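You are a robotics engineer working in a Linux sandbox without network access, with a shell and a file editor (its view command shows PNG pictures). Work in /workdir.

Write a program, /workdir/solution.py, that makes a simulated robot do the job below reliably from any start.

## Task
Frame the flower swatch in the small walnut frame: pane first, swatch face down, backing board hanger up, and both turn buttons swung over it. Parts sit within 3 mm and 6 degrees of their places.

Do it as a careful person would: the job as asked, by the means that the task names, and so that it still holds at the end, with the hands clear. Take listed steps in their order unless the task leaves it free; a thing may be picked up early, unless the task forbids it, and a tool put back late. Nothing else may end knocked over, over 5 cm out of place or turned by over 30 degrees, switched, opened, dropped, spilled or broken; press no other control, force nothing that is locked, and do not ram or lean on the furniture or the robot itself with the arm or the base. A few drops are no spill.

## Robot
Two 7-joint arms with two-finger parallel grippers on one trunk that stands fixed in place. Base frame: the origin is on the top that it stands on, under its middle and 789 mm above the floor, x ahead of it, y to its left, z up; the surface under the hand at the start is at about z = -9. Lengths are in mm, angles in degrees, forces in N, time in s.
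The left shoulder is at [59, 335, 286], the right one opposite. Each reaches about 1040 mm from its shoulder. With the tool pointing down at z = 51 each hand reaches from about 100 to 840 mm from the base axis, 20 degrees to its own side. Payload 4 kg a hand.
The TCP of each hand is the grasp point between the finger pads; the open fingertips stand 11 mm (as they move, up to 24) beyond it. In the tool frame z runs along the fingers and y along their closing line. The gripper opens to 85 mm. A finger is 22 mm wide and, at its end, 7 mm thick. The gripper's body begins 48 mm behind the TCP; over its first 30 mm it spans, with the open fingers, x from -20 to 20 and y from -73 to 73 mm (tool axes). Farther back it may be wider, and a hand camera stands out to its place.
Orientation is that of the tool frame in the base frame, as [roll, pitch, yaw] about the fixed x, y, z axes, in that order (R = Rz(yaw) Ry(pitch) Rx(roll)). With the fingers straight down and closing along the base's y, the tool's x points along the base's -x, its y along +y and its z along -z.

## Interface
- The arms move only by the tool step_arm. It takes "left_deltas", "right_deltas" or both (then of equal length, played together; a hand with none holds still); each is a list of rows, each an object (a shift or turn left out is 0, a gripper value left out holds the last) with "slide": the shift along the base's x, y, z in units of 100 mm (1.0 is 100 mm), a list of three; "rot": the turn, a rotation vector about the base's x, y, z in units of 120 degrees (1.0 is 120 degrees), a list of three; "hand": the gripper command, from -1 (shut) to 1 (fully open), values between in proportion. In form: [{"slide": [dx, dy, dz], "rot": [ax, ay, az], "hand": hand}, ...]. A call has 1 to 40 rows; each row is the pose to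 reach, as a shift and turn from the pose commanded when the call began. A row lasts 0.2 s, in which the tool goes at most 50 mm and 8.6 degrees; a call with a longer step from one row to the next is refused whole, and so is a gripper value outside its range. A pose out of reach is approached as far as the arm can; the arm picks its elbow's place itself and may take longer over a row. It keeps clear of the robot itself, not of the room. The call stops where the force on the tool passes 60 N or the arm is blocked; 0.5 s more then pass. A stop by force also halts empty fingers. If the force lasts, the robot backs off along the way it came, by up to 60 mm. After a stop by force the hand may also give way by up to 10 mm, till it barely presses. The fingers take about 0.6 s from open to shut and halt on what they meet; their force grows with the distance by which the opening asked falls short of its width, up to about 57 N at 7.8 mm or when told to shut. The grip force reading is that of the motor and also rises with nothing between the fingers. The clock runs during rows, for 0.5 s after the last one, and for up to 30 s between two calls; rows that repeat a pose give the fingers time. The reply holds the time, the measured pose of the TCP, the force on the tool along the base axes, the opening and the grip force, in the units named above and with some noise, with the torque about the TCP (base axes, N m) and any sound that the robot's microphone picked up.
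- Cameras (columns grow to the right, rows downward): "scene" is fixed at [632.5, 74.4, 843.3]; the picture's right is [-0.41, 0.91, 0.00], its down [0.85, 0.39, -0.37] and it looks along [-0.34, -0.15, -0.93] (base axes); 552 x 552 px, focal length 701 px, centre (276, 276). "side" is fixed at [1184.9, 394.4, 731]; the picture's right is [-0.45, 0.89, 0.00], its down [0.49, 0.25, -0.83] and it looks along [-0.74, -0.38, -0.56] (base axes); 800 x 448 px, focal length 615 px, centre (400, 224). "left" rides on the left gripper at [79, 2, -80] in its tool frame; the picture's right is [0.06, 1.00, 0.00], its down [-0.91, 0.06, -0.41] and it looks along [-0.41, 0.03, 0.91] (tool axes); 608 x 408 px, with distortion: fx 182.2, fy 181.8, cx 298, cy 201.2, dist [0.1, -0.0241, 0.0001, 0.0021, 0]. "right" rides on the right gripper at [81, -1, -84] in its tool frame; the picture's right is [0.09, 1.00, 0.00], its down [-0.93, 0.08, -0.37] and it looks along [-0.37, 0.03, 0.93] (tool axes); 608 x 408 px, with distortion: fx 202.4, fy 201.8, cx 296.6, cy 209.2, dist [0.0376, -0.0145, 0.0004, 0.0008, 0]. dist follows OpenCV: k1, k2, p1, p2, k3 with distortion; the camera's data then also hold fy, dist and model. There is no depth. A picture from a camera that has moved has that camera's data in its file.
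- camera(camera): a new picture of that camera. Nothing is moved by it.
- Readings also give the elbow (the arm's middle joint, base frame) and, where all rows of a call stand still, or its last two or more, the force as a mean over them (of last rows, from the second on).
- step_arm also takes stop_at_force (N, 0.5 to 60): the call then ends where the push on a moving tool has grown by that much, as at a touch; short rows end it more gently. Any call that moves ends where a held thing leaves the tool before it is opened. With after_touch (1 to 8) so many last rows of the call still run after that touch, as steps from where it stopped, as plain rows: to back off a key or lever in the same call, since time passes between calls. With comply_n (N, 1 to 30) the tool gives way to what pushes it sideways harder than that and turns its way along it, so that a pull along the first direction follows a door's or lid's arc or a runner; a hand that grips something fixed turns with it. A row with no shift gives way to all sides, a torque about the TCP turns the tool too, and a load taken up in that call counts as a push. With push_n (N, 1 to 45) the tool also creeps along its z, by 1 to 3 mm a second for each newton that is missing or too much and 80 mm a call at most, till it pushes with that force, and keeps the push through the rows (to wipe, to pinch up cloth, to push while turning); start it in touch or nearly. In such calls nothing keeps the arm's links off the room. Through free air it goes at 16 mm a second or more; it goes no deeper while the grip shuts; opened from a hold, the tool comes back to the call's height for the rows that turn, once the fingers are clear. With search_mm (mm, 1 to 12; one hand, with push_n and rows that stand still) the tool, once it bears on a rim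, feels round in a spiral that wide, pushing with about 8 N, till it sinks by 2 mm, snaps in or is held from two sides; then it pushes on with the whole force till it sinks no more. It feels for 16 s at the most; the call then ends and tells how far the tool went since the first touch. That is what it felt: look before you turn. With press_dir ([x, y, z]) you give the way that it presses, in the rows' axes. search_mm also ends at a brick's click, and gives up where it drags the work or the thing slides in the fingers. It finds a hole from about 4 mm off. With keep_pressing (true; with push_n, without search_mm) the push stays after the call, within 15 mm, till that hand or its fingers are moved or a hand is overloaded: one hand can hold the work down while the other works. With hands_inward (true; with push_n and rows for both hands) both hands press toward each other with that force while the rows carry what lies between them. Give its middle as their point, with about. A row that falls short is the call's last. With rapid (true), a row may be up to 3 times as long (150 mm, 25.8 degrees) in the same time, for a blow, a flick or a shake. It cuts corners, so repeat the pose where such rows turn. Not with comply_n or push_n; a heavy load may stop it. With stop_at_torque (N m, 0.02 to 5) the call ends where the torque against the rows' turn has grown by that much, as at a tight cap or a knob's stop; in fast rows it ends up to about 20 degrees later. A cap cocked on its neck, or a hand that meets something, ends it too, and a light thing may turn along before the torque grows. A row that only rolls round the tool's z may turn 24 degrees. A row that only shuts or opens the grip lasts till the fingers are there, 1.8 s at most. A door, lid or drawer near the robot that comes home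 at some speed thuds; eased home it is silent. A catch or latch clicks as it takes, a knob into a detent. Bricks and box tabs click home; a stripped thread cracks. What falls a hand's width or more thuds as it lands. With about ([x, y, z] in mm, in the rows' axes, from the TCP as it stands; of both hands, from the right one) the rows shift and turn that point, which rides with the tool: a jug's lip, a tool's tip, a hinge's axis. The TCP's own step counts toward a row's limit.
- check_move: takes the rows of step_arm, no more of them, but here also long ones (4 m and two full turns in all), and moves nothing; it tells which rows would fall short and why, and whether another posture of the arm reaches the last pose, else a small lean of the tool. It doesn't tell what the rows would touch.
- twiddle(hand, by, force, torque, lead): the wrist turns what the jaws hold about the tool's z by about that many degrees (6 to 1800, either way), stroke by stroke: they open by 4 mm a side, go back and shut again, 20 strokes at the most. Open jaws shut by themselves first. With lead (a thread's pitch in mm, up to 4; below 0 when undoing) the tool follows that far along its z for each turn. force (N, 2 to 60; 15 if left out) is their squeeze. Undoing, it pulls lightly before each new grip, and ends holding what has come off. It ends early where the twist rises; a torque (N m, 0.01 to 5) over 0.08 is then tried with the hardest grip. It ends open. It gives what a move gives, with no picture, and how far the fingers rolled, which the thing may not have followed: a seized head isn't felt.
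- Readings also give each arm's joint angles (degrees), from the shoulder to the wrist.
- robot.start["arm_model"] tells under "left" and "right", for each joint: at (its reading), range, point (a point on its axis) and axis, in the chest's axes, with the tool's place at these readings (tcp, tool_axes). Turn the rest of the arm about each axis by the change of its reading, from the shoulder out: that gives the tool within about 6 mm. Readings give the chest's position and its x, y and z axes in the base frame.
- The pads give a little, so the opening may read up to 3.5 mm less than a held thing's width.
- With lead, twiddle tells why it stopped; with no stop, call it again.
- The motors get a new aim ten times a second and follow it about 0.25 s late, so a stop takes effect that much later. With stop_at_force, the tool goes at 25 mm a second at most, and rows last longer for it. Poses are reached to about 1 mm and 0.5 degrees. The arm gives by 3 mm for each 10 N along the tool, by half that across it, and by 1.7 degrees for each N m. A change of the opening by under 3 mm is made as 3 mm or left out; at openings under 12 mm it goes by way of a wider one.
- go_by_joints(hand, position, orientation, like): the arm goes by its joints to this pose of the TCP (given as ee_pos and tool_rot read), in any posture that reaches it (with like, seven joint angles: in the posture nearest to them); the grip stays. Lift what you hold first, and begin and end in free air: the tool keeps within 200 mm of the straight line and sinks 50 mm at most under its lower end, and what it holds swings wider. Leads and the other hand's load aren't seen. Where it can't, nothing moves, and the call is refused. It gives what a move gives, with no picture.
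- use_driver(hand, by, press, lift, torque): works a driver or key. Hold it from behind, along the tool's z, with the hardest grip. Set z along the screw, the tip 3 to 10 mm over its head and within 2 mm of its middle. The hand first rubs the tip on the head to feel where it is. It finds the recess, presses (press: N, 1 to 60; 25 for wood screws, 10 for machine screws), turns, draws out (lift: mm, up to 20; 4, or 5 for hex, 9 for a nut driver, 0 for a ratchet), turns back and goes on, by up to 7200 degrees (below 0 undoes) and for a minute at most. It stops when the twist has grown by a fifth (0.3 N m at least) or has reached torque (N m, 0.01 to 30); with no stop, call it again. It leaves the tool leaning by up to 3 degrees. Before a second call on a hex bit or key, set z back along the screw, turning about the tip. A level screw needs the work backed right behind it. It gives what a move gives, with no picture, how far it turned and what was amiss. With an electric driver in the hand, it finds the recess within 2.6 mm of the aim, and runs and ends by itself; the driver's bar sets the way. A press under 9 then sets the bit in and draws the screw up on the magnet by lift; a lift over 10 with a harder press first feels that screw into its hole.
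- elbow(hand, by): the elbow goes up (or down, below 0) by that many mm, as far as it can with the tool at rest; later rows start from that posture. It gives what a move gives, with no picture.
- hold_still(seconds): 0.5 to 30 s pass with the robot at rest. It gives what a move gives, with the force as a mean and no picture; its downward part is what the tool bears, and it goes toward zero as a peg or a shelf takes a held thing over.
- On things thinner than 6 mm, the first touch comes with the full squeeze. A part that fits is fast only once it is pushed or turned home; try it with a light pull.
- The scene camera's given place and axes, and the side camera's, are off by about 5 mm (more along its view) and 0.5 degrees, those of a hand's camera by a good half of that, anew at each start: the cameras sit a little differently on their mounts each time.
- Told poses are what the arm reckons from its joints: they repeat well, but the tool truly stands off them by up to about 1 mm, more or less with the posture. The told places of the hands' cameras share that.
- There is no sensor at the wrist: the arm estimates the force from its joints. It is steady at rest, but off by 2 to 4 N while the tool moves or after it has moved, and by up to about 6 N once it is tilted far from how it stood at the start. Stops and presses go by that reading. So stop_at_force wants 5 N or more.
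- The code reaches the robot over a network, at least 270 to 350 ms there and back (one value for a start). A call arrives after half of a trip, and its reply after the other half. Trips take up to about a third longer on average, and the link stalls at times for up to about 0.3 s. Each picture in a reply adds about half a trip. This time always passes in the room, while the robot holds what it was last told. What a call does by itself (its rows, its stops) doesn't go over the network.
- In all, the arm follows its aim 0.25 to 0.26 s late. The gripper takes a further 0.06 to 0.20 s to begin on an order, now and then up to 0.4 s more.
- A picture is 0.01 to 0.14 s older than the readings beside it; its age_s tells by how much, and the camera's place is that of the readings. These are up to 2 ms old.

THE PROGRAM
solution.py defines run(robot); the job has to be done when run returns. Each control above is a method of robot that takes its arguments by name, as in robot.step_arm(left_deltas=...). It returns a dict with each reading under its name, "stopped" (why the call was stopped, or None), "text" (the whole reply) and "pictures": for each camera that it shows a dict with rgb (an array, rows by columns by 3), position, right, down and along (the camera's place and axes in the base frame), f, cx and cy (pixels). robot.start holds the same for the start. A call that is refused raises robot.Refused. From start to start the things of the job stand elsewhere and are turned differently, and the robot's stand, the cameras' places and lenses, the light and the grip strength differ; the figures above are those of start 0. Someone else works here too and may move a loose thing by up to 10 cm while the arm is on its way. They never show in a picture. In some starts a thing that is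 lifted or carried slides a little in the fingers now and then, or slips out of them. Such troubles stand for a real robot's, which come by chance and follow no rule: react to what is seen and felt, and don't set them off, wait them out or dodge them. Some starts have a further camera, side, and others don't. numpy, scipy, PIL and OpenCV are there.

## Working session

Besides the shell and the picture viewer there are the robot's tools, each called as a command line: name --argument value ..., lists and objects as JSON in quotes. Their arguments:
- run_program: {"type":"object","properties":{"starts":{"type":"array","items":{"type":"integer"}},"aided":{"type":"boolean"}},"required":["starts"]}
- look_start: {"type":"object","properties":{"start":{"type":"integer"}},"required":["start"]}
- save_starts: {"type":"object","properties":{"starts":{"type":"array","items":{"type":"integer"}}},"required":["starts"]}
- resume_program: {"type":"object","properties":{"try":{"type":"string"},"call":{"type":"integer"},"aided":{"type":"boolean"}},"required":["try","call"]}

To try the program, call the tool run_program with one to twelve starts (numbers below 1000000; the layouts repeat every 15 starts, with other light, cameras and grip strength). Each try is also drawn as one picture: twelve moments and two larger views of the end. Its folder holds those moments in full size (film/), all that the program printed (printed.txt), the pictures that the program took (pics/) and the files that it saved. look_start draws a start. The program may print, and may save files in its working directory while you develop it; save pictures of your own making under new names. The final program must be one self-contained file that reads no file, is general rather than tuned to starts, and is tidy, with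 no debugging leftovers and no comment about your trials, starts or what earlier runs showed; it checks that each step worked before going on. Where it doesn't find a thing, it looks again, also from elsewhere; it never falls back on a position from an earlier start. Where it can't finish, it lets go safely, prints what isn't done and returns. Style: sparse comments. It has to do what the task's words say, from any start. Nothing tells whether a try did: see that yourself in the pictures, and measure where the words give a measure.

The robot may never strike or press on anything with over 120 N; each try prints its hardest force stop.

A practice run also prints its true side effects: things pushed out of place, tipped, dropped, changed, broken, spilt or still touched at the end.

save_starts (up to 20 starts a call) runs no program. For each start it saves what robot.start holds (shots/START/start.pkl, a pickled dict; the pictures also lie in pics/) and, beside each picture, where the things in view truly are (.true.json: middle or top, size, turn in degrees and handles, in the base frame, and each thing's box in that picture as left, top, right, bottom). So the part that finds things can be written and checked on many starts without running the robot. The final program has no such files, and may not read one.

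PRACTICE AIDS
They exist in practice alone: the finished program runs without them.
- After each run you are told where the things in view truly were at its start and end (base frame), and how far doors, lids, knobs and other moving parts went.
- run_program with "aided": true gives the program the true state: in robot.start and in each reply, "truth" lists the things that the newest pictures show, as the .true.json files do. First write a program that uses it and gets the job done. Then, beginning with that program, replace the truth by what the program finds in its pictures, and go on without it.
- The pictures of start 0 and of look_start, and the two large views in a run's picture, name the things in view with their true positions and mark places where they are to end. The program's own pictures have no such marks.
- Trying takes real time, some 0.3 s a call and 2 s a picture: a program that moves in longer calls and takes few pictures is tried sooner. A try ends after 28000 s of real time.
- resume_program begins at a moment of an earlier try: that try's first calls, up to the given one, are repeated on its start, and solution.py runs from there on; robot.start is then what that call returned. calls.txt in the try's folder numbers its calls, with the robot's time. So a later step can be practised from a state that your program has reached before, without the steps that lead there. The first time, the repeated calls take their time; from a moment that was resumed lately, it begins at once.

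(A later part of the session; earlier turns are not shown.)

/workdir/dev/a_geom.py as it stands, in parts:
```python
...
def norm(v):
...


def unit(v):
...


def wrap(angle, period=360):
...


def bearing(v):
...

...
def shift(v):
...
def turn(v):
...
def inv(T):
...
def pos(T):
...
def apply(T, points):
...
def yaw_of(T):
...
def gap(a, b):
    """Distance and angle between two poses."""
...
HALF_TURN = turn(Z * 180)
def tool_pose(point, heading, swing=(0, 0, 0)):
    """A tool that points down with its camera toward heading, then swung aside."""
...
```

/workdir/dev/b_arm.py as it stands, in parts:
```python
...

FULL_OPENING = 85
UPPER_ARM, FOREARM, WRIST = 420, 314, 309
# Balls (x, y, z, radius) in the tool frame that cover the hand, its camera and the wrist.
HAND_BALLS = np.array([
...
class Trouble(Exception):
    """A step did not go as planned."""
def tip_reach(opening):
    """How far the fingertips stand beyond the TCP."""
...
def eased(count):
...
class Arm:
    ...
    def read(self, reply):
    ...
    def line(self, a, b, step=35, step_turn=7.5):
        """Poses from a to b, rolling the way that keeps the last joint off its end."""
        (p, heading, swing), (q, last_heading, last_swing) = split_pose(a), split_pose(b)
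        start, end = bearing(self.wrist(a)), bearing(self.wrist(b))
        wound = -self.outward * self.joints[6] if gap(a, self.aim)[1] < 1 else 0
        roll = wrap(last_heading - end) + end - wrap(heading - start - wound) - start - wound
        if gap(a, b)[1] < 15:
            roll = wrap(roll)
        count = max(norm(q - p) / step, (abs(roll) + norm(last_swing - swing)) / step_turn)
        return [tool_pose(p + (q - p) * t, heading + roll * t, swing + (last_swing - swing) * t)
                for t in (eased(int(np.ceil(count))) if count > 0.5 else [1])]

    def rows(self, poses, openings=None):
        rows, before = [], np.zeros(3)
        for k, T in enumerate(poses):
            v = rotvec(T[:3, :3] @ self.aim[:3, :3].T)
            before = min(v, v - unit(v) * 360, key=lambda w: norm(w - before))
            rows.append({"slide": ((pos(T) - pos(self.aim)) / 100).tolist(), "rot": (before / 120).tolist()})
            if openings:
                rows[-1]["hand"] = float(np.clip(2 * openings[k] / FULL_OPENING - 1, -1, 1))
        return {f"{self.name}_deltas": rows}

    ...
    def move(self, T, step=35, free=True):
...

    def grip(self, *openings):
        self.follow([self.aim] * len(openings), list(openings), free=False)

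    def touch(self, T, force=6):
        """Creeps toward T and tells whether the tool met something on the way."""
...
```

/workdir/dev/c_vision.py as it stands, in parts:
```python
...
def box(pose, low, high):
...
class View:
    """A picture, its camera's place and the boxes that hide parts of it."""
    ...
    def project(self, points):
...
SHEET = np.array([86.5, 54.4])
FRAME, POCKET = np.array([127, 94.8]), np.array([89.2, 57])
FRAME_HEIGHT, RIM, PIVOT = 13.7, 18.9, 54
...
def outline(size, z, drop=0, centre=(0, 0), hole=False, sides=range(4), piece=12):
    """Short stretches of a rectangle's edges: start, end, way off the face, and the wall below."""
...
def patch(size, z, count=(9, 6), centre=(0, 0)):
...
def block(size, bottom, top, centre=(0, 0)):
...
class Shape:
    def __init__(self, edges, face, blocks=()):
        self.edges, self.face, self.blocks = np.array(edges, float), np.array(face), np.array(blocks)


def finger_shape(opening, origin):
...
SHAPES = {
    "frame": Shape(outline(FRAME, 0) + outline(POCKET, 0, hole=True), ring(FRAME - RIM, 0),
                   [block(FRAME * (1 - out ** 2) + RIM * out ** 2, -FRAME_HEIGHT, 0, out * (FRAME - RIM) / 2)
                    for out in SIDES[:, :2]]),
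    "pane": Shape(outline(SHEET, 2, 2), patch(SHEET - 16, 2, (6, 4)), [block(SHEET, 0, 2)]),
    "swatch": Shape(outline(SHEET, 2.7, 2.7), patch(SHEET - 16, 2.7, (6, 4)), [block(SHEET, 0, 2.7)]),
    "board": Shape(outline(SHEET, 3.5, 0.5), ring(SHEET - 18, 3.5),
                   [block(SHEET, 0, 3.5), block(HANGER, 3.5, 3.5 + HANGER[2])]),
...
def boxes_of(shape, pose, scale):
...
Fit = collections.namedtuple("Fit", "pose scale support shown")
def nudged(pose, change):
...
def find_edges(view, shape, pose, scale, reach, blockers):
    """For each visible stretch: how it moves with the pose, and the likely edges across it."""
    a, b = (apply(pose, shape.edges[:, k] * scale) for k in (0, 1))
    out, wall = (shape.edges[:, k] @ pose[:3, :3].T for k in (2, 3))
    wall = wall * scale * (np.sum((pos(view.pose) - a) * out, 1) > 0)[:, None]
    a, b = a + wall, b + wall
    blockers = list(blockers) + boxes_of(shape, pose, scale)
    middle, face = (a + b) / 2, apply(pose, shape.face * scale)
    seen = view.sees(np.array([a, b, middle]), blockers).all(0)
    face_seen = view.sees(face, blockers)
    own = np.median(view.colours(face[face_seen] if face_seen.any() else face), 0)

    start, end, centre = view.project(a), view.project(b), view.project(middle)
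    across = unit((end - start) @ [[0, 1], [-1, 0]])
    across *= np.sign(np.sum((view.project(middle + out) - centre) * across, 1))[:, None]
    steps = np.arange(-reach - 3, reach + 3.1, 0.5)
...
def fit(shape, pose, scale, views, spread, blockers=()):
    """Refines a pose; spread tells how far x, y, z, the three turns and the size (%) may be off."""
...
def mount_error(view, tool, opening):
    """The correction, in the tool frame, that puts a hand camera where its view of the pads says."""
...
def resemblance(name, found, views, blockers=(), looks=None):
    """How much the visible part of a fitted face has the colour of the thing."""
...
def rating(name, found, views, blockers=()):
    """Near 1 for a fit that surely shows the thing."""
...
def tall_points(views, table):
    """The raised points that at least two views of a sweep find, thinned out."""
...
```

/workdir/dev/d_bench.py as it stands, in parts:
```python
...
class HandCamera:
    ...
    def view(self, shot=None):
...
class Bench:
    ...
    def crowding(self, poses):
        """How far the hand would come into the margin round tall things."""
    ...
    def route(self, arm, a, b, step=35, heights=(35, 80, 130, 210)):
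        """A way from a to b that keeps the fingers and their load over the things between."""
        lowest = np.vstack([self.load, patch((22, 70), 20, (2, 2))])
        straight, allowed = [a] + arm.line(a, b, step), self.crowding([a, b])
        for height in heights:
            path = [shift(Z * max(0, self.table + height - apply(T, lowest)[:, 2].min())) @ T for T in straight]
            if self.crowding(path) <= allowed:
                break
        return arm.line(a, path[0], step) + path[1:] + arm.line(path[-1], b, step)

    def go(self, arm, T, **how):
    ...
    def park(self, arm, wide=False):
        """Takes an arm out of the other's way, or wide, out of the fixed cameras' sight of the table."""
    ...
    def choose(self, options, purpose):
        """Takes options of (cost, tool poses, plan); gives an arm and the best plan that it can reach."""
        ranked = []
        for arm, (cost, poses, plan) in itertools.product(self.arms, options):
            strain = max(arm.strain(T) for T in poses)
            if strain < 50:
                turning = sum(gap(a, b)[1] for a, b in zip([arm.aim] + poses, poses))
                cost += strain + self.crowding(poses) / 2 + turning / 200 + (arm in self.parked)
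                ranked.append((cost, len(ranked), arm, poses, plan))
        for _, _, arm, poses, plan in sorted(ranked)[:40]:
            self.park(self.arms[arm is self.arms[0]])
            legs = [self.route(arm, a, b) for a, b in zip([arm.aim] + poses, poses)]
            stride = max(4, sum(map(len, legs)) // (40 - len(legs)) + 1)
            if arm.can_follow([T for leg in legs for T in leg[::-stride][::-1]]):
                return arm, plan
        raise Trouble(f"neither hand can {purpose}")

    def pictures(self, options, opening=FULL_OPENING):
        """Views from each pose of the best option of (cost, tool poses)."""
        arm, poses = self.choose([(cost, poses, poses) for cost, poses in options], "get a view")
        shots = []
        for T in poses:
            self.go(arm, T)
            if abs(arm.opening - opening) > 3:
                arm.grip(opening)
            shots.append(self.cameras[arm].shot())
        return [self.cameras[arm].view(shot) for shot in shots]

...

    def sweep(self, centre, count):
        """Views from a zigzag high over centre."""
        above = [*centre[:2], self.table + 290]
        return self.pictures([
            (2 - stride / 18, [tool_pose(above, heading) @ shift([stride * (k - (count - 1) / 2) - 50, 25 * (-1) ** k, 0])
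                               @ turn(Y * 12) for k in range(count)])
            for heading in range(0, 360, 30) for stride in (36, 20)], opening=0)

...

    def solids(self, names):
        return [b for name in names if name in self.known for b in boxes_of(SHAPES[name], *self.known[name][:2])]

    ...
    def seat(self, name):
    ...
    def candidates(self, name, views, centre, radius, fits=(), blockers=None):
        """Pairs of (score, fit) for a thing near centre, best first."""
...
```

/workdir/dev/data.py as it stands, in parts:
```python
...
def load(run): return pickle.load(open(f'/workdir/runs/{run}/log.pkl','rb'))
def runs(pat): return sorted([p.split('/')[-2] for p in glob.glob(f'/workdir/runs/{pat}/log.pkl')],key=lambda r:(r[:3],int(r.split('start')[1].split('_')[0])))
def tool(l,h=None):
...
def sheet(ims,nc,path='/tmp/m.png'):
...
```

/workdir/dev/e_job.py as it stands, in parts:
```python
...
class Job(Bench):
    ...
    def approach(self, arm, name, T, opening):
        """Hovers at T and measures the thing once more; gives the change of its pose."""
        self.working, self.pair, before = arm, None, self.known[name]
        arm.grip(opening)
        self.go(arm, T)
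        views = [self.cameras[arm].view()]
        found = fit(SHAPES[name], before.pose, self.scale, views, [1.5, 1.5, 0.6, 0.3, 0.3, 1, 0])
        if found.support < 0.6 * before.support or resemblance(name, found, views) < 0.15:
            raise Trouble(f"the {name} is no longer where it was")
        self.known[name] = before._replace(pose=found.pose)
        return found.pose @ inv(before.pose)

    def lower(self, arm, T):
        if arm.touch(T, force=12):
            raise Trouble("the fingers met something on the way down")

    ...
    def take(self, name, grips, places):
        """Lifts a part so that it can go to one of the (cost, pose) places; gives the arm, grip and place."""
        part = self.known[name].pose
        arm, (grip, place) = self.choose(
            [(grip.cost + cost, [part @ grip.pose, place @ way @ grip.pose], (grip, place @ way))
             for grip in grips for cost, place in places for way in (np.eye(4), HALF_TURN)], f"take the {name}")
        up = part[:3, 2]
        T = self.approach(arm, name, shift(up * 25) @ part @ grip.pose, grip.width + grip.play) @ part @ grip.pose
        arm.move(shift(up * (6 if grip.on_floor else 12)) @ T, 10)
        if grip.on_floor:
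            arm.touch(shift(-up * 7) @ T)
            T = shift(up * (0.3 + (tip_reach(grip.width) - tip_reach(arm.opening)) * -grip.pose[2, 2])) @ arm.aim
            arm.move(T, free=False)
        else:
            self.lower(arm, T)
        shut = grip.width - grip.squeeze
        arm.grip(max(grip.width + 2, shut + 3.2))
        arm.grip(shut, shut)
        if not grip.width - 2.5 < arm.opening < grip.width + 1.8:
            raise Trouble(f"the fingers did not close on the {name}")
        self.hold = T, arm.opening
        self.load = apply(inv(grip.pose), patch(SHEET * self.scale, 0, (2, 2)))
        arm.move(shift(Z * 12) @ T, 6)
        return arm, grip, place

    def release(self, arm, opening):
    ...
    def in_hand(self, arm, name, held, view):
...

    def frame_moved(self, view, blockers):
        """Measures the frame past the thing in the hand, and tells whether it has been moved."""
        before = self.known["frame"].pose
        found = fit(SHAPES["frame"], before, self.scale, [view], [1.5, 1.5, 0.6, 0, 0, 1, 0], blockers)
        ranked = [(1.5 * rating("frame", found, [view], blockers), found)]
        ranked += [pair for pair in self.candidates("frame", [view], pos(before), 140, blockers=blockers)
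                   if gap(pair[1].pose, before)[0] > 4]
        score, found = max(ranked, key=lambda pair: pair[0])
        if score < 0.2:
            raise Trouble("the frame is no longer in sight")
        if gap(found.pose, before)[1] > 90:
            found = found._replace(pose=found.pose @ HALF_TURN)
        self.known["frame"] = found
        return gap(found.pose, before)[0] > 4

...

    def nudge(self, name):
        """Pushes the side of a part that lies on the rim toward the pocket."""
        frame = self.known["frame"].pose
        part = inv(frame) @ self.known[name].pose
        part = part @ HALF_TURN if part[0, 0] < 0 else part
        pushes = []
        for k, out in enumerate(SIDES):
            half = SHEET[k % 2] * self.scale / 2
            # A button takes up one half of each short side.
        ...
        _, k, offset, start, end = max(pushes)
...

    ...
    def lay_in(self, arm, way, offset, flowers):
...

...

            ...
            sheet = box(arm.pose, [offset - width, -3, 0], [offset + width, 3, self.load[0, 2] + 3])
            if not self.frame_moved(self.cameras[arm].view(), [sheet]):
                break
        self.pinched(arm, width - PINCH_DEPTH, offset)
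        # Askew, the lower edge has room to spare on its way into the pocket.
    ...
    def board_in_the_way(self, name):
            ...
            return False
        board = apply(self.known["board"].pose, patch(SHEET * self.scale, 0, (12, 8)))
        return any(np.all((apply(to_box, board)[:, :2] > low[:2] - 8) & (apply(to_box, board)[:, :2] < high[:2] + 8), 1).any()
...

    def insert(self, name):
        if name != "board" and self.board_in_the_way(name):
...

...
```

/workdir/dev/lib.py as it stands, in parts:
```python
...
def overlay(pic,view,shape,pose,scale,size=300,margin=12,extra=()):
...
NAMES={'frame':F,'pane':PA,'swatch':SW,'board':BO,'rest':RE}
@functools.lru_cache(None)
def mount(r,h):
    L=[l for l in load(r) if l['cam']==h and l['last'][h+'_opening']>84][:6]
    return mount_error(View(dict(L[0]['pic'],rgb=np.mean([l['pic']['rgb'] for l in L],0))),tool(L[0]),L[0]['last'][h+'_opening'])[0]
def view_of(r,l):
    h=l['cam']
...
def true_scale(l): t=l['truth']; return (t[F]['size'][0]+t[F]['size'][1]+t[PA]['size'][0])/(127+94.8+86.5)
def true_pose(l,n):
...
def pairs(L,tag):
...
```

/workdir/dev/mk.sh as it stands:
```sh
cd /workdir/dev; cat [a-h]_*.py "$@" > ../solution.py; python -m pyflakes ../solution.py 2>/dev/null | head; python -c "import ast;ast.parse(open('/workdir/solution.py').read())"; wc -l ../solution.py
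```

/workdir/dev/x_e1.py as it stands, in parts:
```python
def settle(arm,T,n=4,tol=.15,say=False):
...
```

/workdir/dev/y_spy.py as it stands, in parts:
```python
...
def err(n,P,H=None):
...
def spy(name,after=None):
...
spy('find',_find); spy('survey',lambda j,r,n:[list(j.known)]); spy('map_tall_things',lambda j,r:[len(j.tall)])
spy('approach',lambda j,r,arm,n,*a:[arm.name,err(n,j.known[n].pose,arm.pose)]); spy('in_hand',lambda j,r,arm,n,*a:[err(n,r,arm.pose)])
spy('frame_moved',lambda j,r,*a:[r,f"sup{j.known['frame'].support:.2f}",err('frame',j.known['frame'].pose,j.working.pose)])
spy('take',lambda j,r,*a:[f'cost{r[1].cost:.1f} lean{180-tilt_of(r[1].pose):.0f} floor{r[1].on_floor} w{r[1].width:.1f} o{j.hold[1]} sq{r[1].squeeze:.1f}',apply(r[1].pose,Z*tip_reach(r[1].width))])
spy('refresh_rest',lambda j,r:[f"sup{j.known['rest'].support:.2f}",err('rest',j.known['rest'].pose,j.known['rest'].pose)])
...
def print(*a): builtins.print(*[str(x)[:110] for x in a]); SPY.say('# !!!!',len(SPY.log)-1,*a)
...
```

```bash
cd /workdir/dev; head -30 ../runs/009_start6/trace.txt | grep -v pic | cut -c1-140 | head -8; python - <<'E'
s=open('lib.py').read()
a=s.index('@functools.lru_cache(None)'); b=s.index('def view_of')
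s=s[:a]+'''@functools.lru_cache(None)
def mount(r,h):
    M=[mount_error(View(l['pic']),tool(l),85) for l in load(r) if l['cam']==h and l['last'][h+'_opening']>84]
    return np.mean([m for m,s in M if s>.75] or [np.eye(4)],0)
'''+s[b:]
s+='''
def known(l,n): return Fit(*l['known'][n])
'''
open('lib.py','w').write(s)
E
cat > /tmp/t9.py <<'E'
import sys,time; sys.path.insert(0,'/workdir/dev')
exec(open('/workdir/dev/lib.py').read())
r='009_start3'; L=load(r); ims=[]
for i,n in((21,'frame'),(23,'frame'),(37,'board'),(31,'swatch')):
    l=L[i]; k=known(L[i+1],n); v=view_of(r,l); P=k.pose if n!='swatch' else known(l,n).pose
    ims.append(overlay(l['pic'],v,SHAPES[n],P,l['scale'],400))
for i in(1,3,6,8): ims.append(cv2.resize(L[i]['pic']['rgb'],(400,268)))
sheet(ims,4)
E
python /tmp/t9.py
```

```text
   survey l 33 t 7.3 [95.2, 703.3, 285.4] F [1.9, -1.6, -1.2] o 85.2 0.1 [-44  13  51 100 -11  72  72]
   survey r 26 t 13.4 [91.9, -704.6, 285.7] F [0.4, 0.6, -0.4] o 85.2 0.0 [-55  12  38  99  -8  72  69]
# 0 survey ['board', 'swatch', 'pane', 'frame', 'rest']
   check_move r 19 right hand would fall short: row 4, 5, 6, 7 (row 4: the arm would meet the robot's body; short by 85.0 mm and 2.0 degrees
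   check_move r 19 every row is in reach
   map_tall_things r 18 t 23.1 [264.4, -403.1, 289.8] F [-0.9, -1.3, 0.1] o 85.2 0.1 [-24 -12  10 121 -10  71  98]
   map_tall_things r 2 t 25.2 [264.3, -403.3, 289.7] F [-0.9, -1.3, 0.1] o 0.0 24.8 [-24 -12  10 121 -10  71  98]
   map_tall_things r 7 t 28.0 [238.5, -348.3, 290.4] F [-1.5, -1.0, -0.8] o 0.0 25.8 [-22 -19   3 126 -11  73  89]
```

View /tmp/m.png

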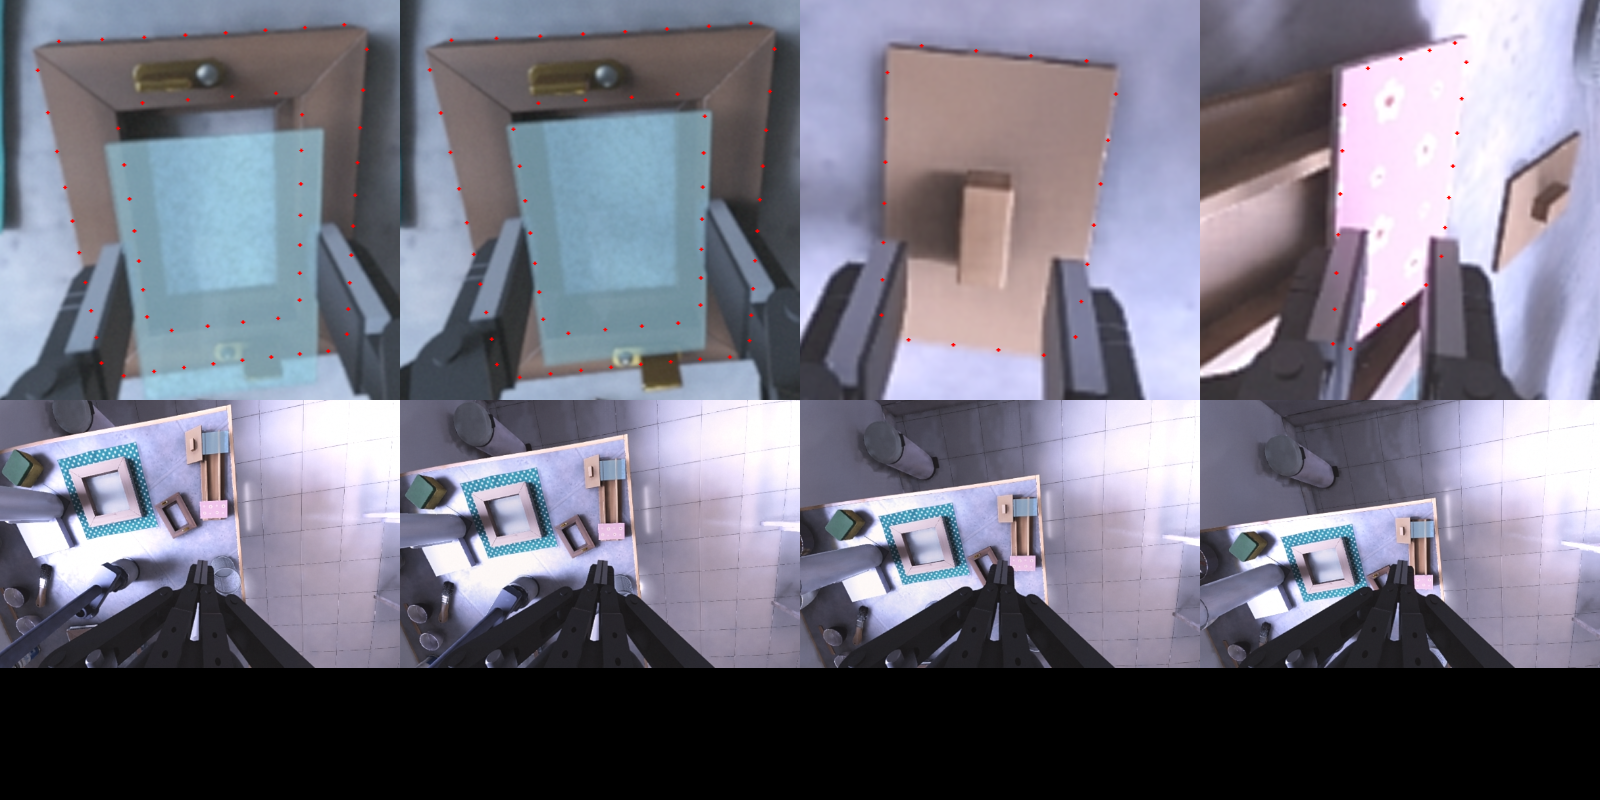

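```bash
cd /workdir/dev; python - <<'E'
s=open('c_vision.py').read()
s=s.replace('''    a, b = a + wall, b + wall
    blockers = list(blockers) + boxes_of(shape, pose, scale)
''','''    # A wall that faces the camera ends in the outline; if it shows wide enough, its top is an edge too.
    wide = norm(view.project(a + wall) - view.project(a)) * 0 + np.abs(np.cross(unit(view.project(b) - view.project(a)), view.project(a + wall) - view.project(a))) > WIDE
    a, b, out = np.vstack([a + wall, a[wide]]), np.vstack([b + wall, b[wide]]), np.vstack([out, out[wide]])
    blockers = list(blockers) + boxes_of(shape, pose, scale)
''')
open('c_vision.py','w').write(s)
E
cat > /tmp/t10.py <<'E'
import sys,time,warnings; warnings.simplefilter('ignore'); sys.path.insert(0,'/workdir/dev')
exec(open('/workdir/dev/lib.py').read())
D=[]
for r in runs('00[67]*'):
    L=load(r)
    for tag,n in(('frame','frame'),('pane in','frame'),('board','board'),('pane','pane'),('swatch','swatch')):
        for p in pairs(L,tag):
            if p[1]['truth'][NAMES[n]]['tilt']<3: D.append(('stereo',n,[view_of(r,l) for l in p],p[1],[]))
    for l in L:
        t=l['tag'].split()
        if l['cam']=='scene' or len(t)<2 or t[0]=='button': continue
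        if t[1] in('near','over') and t[0]!='swatch':
            D.append(('held',t[0],[view_of(r,l)],l,[])); D.append((t[1],'frame',[view_of(r,l)],l,[box(true_pose(l,t[0]),*block(SHEET*true_scale(l)+3,0,3))]))
        if t[1]=='hover' and l['truth'][NAMES[t[0]]]['tilt']<3: D.append(('hover',t[0],[view_of(r,l)],l,[]))
def test(names):
    E=collections.defaultdict(list); rng=np.random.default_rng(1)
    for k,n,V,l,bl in D:
        if n not in names: continue
        P=true_pose(l,n); s=true_scale(l); H=turn(-Z*yaw_of(tool(l))); tl=3*(n!='frame')
        f=fit(SHAPES[n],nudged(P,rng.normal(size=6)*[1,1,.5,0,0,.5]),s,V,[4,4,8,tl,tl,4,2] if k=='stereo' else [2,2,.7,tl/5,tl/5,1.5,0],bl)
        E[n,k].append([*apply(H,pos(f.pose)-pos(P)),100*(f.scale/s-1),f.support])
    for k in sorted(E): print('  ',k,len(E[k]),np.mean(E[k],0),np.std(E[k],0))
B=dict(SHAPES)
for WIDE,fd,bd in((99,0,.5),(99,13.7,3.5),(3.5,13.7,3.5),(3.5,10,2.5)):
    SHAPES['frame']=Shape(outline(FRAME,0,fd)+outline(POCKET,0,hole=True),B['frame'].face,B['frame'].blocks); SHAPES['board']=Shape(outline(SHEET,3.5,bd),B['board'].face,B['board'].blocks)
    print(WIDE,fd,bd); test(['frame','board']+['pane','swatch']*(fd==13.7))
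E
python /tmp/t10.py
```

```text
Traceback (most recent call last):
  File "/tmp/t10.py", line 8, in <module>
    if p[1]['truth'][NAMES[n]]['tilt']<3: D.append(('stereo',n,[view_of(r,l) for l in p],p[1],[]))
                                                                ~~~~~~~^^^^^
  File "<string>", line 21, in view_of
  File "<string>", line 16, in mount
  File "/workdir/dev/c_vision.py", line 238, in mount_error
    found = fit(finger_shape(opening, origin), told, 1, [view], [2.5, 2.5, 2.5, 0.3, 0.3, 0.3, 0])
  File "/workdir/dev/c_vision.py", line 216, in fit
    found = [find_edges(view, shape, pose, scale, reach, blockers) for view in views]
             ~~~~~~~~~~^^^^^^^^^^^^^^^^^^^^^^^^^^^^^^^^^^^^^^^^^^^
  File "/workdir/dev/c_vision.py", line 179, in find_edges
    wide = norm(view.project(a + wall) - view.project(a)) * 0 + np.abs(np.cross(unit(view.project(b) - view.project(a)), view.project(a + wall) - view.project(a))) > WIDE
                                                                                                                                                                      ^^^^
NameError: name 'WIDE' is not defined. Did you mean: 'SIDES'?
```

```bash
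cd /workdir/dev; sed -i 's/^D=\[\]/D=[]; WIDE=99/' /tmp/t10.py; python /tmp/t10.py
```

```text
Traceback (most recent call last):
  File "/tmp/t10.py", line 13, in <module>
    D.append(('held',t[0],[view_of(r,l)],l,[])); D.append((t[1],'frame',[view_of(r,l)],l,[box(true_pose(l,t[0]),*block(SHEET*true_scale(l)+3,0,3))]))
                                                                                              ~~~~~~~~~^^^^^^^^
  File "<string>", line 24, in true_pose
KeyError: 'park'
```

```bash
cd /workdir/dev; sed -i "s/or t\[0\]=='button'/or t[0] not in NAMES/" /tmp/t10.py; python /tmp/t10.py
```

```text
99 0 0.5
   ('board', 'held') 10 [ 0.95 -0.08  0.25  0.    0.9 ] [0.54 0.39 0.35 0.   0.05]
   ('board', 'hover') 13 [ 0.24 -0.06  0.19  0.    0.97] [0.39 0.56 0.33 0.   0.02]
   ('board', 'stereo') 13 [0.34 0.09 0.5  0.07 0.96] [0.33 0.53 0.51 0.39 0.02]
   ('frame', 'near') 15 [ 0.43 -0.   -0.29 -0.    0.76] [0.75 0.42 0.42 0.   0.09]
   ('frame', 'over') 15 [ 0.94 -0.02 -0.37  0.    0.76] [1.46 0.42 0.38 0.   0.08]
   ('frame', 'stereo') 25 [ 0.07  0.14 -0.68 -0.01  0.81] [0.53 0.51 1.72 0.27 0.03]
99 13.7 3.5
   ('board', 'held') 10 [ 0.   -0.08  0.25  0.    0.9 ] [0.58 0.38 0.35 0.   0.05]
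   ('board', 'hover') 13 [-0.51 -0.06  0.25  0.    0.97] [0.45 0.57 0.32 0.   0.03]
   ('board', 'stereo') 13 [ 0.32  0.07  1.29 -0.53  0.95] [0.33 0.55 0.58 0.42 0.02]
   ('frame', 'near') 15 [ 0.08 -0.01 -0.3  -0.    0.82] [1.01 0.42 0.44 0.   0.13]
   ('frame', 'over') 15 [ 0.19 -0.03 -0.34 -0.    0.78] [0.74 0.43 0.38 0.   0.15]
   ('frame', 'stereo') 25 [ 0.1   0.13 -0.24 -0.39  0.8 ] [0.53 0.51 1.75 0.38 0.06]
   ('pane', 'held') 20 [ 0.21  0.05 -0.03  0.    0.96] [0.49 0.44 0.3  0.   0.04]
   ('pane', 'hover') 15 [ 0.3  -0.13 -0.05 -0.    0.92] [0.44 0.51 0.45 0.   0.08]
   ('pane', 'stereo') 15 [ 0.37 -0.04  0.03  0.07  0.93] [0.66 0.38 0.56 0.33 0.08]
   ('swatch', 'hover') 9 [-0.28 -2.05 -0.3  -0.    0.96] [0.9  1.16 0.45 0.   0.03]
   ('swatch', 'stereo') 10 [ 0.02 -0.22  0.25  0.41  0.97] [0.46 0.41 0.37 0.17 0.03]
3.5 13.7 3.5
   ('board', 'held') 10 [ 0.   -0.08  0.25  0.    0.9 ] [0.58 0.38 0.35 0.   0.05]
   ('board', 'hover') 13 [-0.51 -0.06  0.25  0.    0.97] [0.45 0.57 0.32 0.   0.03]
   ('board', 'stereo') 13 [ 0.32  0.07  1.29 -0.53  0.95] [0.33 0.55 0.58 0.42 0.02]
   ('frame', 'near') 15 [ 0.09 -0.   -0.3  -0.    0.78] [1.03 0.42 0.44 0.   0.13]
   ('frame', 'over') 15 [ 0.38 -0.03 -0.34 -0.    0.76] [0.58 0.44 0.38 0.   0.12]
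   ('frame', 'stereo') 25 [ 0.1   0.13 -0.24 -0.39  0.8 ] [0.53 0.51 1.75 0.38 0.06]
   ('pane', 'held') 20 [ 0.21  0.05 -0.03  0.    0.96] [0.49 0.44 0.3  0.   0.04]
   ('pane', 'hover') 15 [ 0.3  -0.13 -0.05 -0.    0.92] [0.44 0.51 0.45 0.   0.08]
   ('pane', 'stereo') 15 [ 0.37 -0.04  0.03  0.07  0.93] [0.66 0.38 0.56 0.33 0.08]
   ('swatch', 'hover') 9 [-0.28 -2.05 -0.3  -0.    0.97] [0.9  1.16 0.45 0.   0.03]
   ('swatch', 'stereo') 10 [ 0.02 -0.22  0.25  0.41  0.97] [0.46 0.41 0.37 0.17 0.03]
3.5 10 2.5
   ('board', 'held') 10 [ 0.32 -0.08  0.25  0.    0.9 ] [0.57 0.38 0.35 0.   0.05]
   ('board', 'hover') 13 [-0.24 -0.07  0.19  0.    0.97] [0.39 0.56 0.35 0.   0.03]
   ('board', 'stereo') 13 [ 0.33  0.08  1.01 -0.32  0.96] [0.33 0.54 0.55 0.41 0.02]
   ('frame', 'near') 15 [ 0.49 -0.01 -0.23  0.    0.71] [1.07 0.4  0.44 0.   0.14]
   ('frame', 'over') 15 [ 0.11 -0.01 -0.31  0.    0.71] [1.09 0.43 0.35 0.   0.13]
   ('frame', 'stereo') 25 [ 0.09  0.14 -0.34 -0.31  0.8 ] [0.53 0.51 1.71 0.35 0.05]
```

```bash
cd /workdir/dev; cat > ed.py <<'E'
def sub(f,*prs):
    p='/workdir/dev/'+f; s=open(p).read()
    for a,b in zip(prs[::2],prs[1::2]):
        if isinstance(a,tuple):
            i=s.index(a[0]); j=s.index(a[1],i+1) if a[1] else len(s); s=s[:i]+b+s[j:]
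        else:
            assert s.count(a)==1,(s.count(a),a); s=s.replace(a,b)
    open(p,'w').write(s)
E
python - <<'E'
from ed import sub
sub('c_vision.py',('    # A wall that faces','    blockers = list(blockers) + boxes'),'    a, b = a + wall, b + wall\n','outline(SHEET, 3.5, 0.5)','outline(SHEET, 3.5, 2)')
sub('b_arm.py',('        count = max(norm(q - p)','    def rows'),'''        out, back = (complex(*(point - self.shoulder)[:2]) for point in (p, q))
        sweep = np.log(back / out)
        far = abs(back - out) > 80

        def point(t):
            around = out * np.exp(sweep * t) - out - (back - out) * t
            return p + (q - p) * t + far * np.array([around.real, around.imag, 0])

        length = np.hypot(abs(sweep) * max(abs(out), abs(back)), (q - p)[2]) if far else norm(q - p)
        count = max(length / step, (abs(roll) + norm(last_swing - swing)) / step_turn)
        return [tool_pose(point(t), heading + roll * t, swing + (last_swing - swing) * t)
                for t in (eased(int(np.ceil(count))) if count > 0.5 else [1])]

''','"""Poses from a to b, rolling the way that keeps the last joint off its end."""','"""Poses from a to b. Long ways curve round the shoulder; the roll keeps the last joint off its end."""')
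sub('d_bench.py',('        straight, allowed =','        return arm.line(a, path[0]'),'''        direct = [a] + arm.line(a, b, step)
        paths = [[shift(Z * max(0, self.table + height - apply(T, lowest)[:, 2].min())) @ T for T in direct]
                 for height in heights]
        path = paths[np.argmin([self.crowding(path) + height / 20 for path, height in zip(paths, heights)])]
''',('        for _, _, arm, poses, plan in sorted','            self.park(self.arms'),'''        tried = collections.Counter()
        for _, _, arm, poses, plan in sorted(ranked):
            tried[arm] += 1
            if tried[arm] > 25:
                continue
''',('    def pictures','        shots = []'),'''    def pictures(self, options):
        """Views from each pose of the best option of (cost, tool poses)."""
        arm, poses = self.choose([(cost, poses, poses) for cost, poses in options], "get a view")
''','''            if abs(arm.opening - opening) > 3:
                arm.grip(opening)
''','''            if arm.opening < FULL_OPENING - 3:
                arm.grip(FULL_OPENING)
''',('    def sweep','    def solids'),'''    def sweep(self, centre, count, across=90):
        """Views from a zigzag high over centre, best in the direction across."""
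        above = [*centre[:2], self.table + 290]
        return self.pictures([
            (2 - stride / 18 + abs(wrap(turned, 180)) / 10,
             [tool_pose(above, across + turned) @ shift([stride * (k - (count - 1) / 2) - 90, 25 * (-1) ** k, 0])
              @ turn(Y * 12) for k in range(count)])
            for turned in range(0, 360, 20) for stride in (36, 24)])

    def map_tall_things(self):
        places = np.array([pos(thing.pose) for thing in self.known.values()])
        axes = np.linalg.svd((places - places.mean(0)) * [1, 1, 0])[2]
        centre = ((places @ axes.T).max(0) + (places @ axes.T).min(0)) @ axes / 2
        self.tall = tall_points(self.sweep(centre, 8, bearing(axes[0]) + 90), self.table)

''')
sub('e_job.py',('        """Hovers at T and','    def lower'),'''        """Hovers at T and makes sure that the thing is still where it was measured."""
        self.working, self.pair, before = arm, None, self.known[name]
        arm.grip(opening)
        self.go(arm, T)
        views = [self.cameras[arm].view()]
        found = fit(SHAPES[name], before.pose, self.scale, views, [2, 2, 0.6, 0.3, 0.3, 1.5, 0])
        if (found.support < 0.6 * before.support or gap(found.pose, before.pose)[0] > 4.5
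                or resemblance(name, found, views) < 0.15):
            raise Trouble(f"the {name} is no longer where it was")

''',('        up = part[:3, 2]\n','        arm.move(shift(up * (6'),'''        T, up = part @ grip.pose, part[:3, 2]
        self.approach(arm, name, shift(up * 25) @ T, grip.width + grip.play)
''',('    def frame_moved','    def nudge'),'''    def frame_in(self, view, blockers):
        """Measures the frame past the thing in the hand, wherever it has got to."""
        before = self.known["frame"].pose
        found = fit(SHAPES["frame"], before, self.scale, [view], [2, 2, 0.6, 0, 0, 1.5, 0], blockers)
        ranked = [(2 * rating("frame", found, [view], blockers), found)]
        ranked += [pair for pair in self.candidates("frame", [view], pos(before), 140, blockers=blockers)
                   if gap(pair[1].pose, before)[0] > 4]
        score, found = max(ranked, key=lambda pair: pair[0])
        if score < 0.25:
            raise Trouble("the frame is no longer in sight")
        return found._replace(pose=found.pose @ HALF_TURN) if gap(found.pose, before)[1] > 90 else found

    def drop_in(self, name, grips):
        """Brings a part level over the pocket, lines it up by sight, and lets it in."""
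        arm, grip, place = self.take(name, grips, [(0, self.seat(name))])
        way, held = inv(self.seat(name)) @ place, grip.pose

        def glance():
            view = self.cameras[arm].view()
            part = self.in_hand(arm, name, held, view)
            return inv(part) @ arm.pose, self.frame_in(view, [box(part, *block(SHEET * self.scale + 3, 0, 3))])

        for _ in range(5):
            # From over the rim, the camera sees none of the frame's outer walls.
            frame, eye = self.known["frame"].pose, apply(way @ held, EYE) * [1, 1, 0]
            inside = np.append(FRAME - RIM, 0) * self.scale / 2
            self.go(arm, frame @ shift(eye.clip(-inside, inside) - eye + Z * 30) @ way @ held, step=25)
            held, self.known["frame"] = glance()
            if gap(frame, self.known["frame"].pose)[0] > 4:
                continue
            frame = self.known["frame"].pose
            for _ in range(3):
                fingers = apply(held, patch((22, grip.width), tip_reach(grip.width), (2, 2)))[:, 2].min()
                arm.settle(shift(Z * max(2, 1.3 - fingers)) @ frame @ way @ held)
                before, (held, found) = held, glance()
                if gap(held, before)[0] < 0.8 and gap(held, before)[1] < 2:
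                    break
            if gap(frame, found.pose)[0] < 4:
                break
        else:
            raise Trouble(f"the {name} could not be lined up with the pocket")
        if name == "board":
            arm.touch(shift(-Z * 12) @ arm.aim)
        self.release(arm, grip.width + grip.play)
        self.known[name] = self.known[name]._replace(pose=self.seat(name))

''','''            if not self.frame_moved(self.cameras[arm].view(), [sheet]):
                break
''','''            before, self.known["frame"] = self.known["frame"], self.frame_in(self.cameras[arm].view(), [sheet])
            if gap(before.pose, self.known["frame"].pose)[0] < 4:
                break
''',('        board = apply(self.known["board"].pose, patch','    def insert'),'''        points = np.vstack([apply(thing.pose, SHAPES[other].points * thing.scale)
                            for other, thing in self.known.items() if other in ("frame", "rest", name)])
        local = apply(inv(self.known["board"].pose), points)[:, :2]
        return np.all(np.abs(local) < SHEET * self.scale / 2 + 9, 1).any()

''','            arm.move(T, free=False)\n        else:','            arm.settle(T, 0.25)\n        else:','''        arm.move(T, free=False)
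        arm.move(shift(out * (end + 0.2 - start)) @ T, 2, free=False)''','''        arm.settle(T)
        arm.move(shift(out * (end + 0.2 - start)) @ arm.aim, 2, free=False)''')
sub('c_vision.py','np.array(face), np.array(blocks)\n','np.array(face), np.array(blocks)\n        self.points = np.vstack([self.edges[:, 0], self.face])\n')
sub('b_arm.py','    def grip(self','''    def settle(self, T, within=0.35):
        """Moves till the readings agree with T."""
        for _ in range(5):
            self.move(T @ inv(self.pose) @ self.aim, 8, free=False)
            off, twist = gap(self.pose, T)
            if off < within and twist < 0.5:
                break

    def grip(self''','FULL_OPENING = 85\n','FULL_OPENING = 85\nEYE = np.array([80, 0, -82])\n')
sub('y_spy.py',("spy('approach'","spy('take'"),'''spy('approach',lambda j,r,arm,n,*a:[arm.name]); spy('in_hand',lambda j,r,arm,n,*a:[err(n,r,arm.pose)])
spy('frame_in',lambda j,r,*a:[f"sup{r.support:.2f}",err('frame',r.pose,j.working.pose)])
''')
E
sh mk.sh y_spy.py
cat > sm.sh <<'E'
# usage: sm.sh runprefix pattern
for d in /workdir/runs/$1*; do echo "== ${d##*/}"; grep '^#' $d/trace.txt | grep -E "$2" | cut -c3-${3:-150}; done
E
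```

```text
1349 ../solution.py
```

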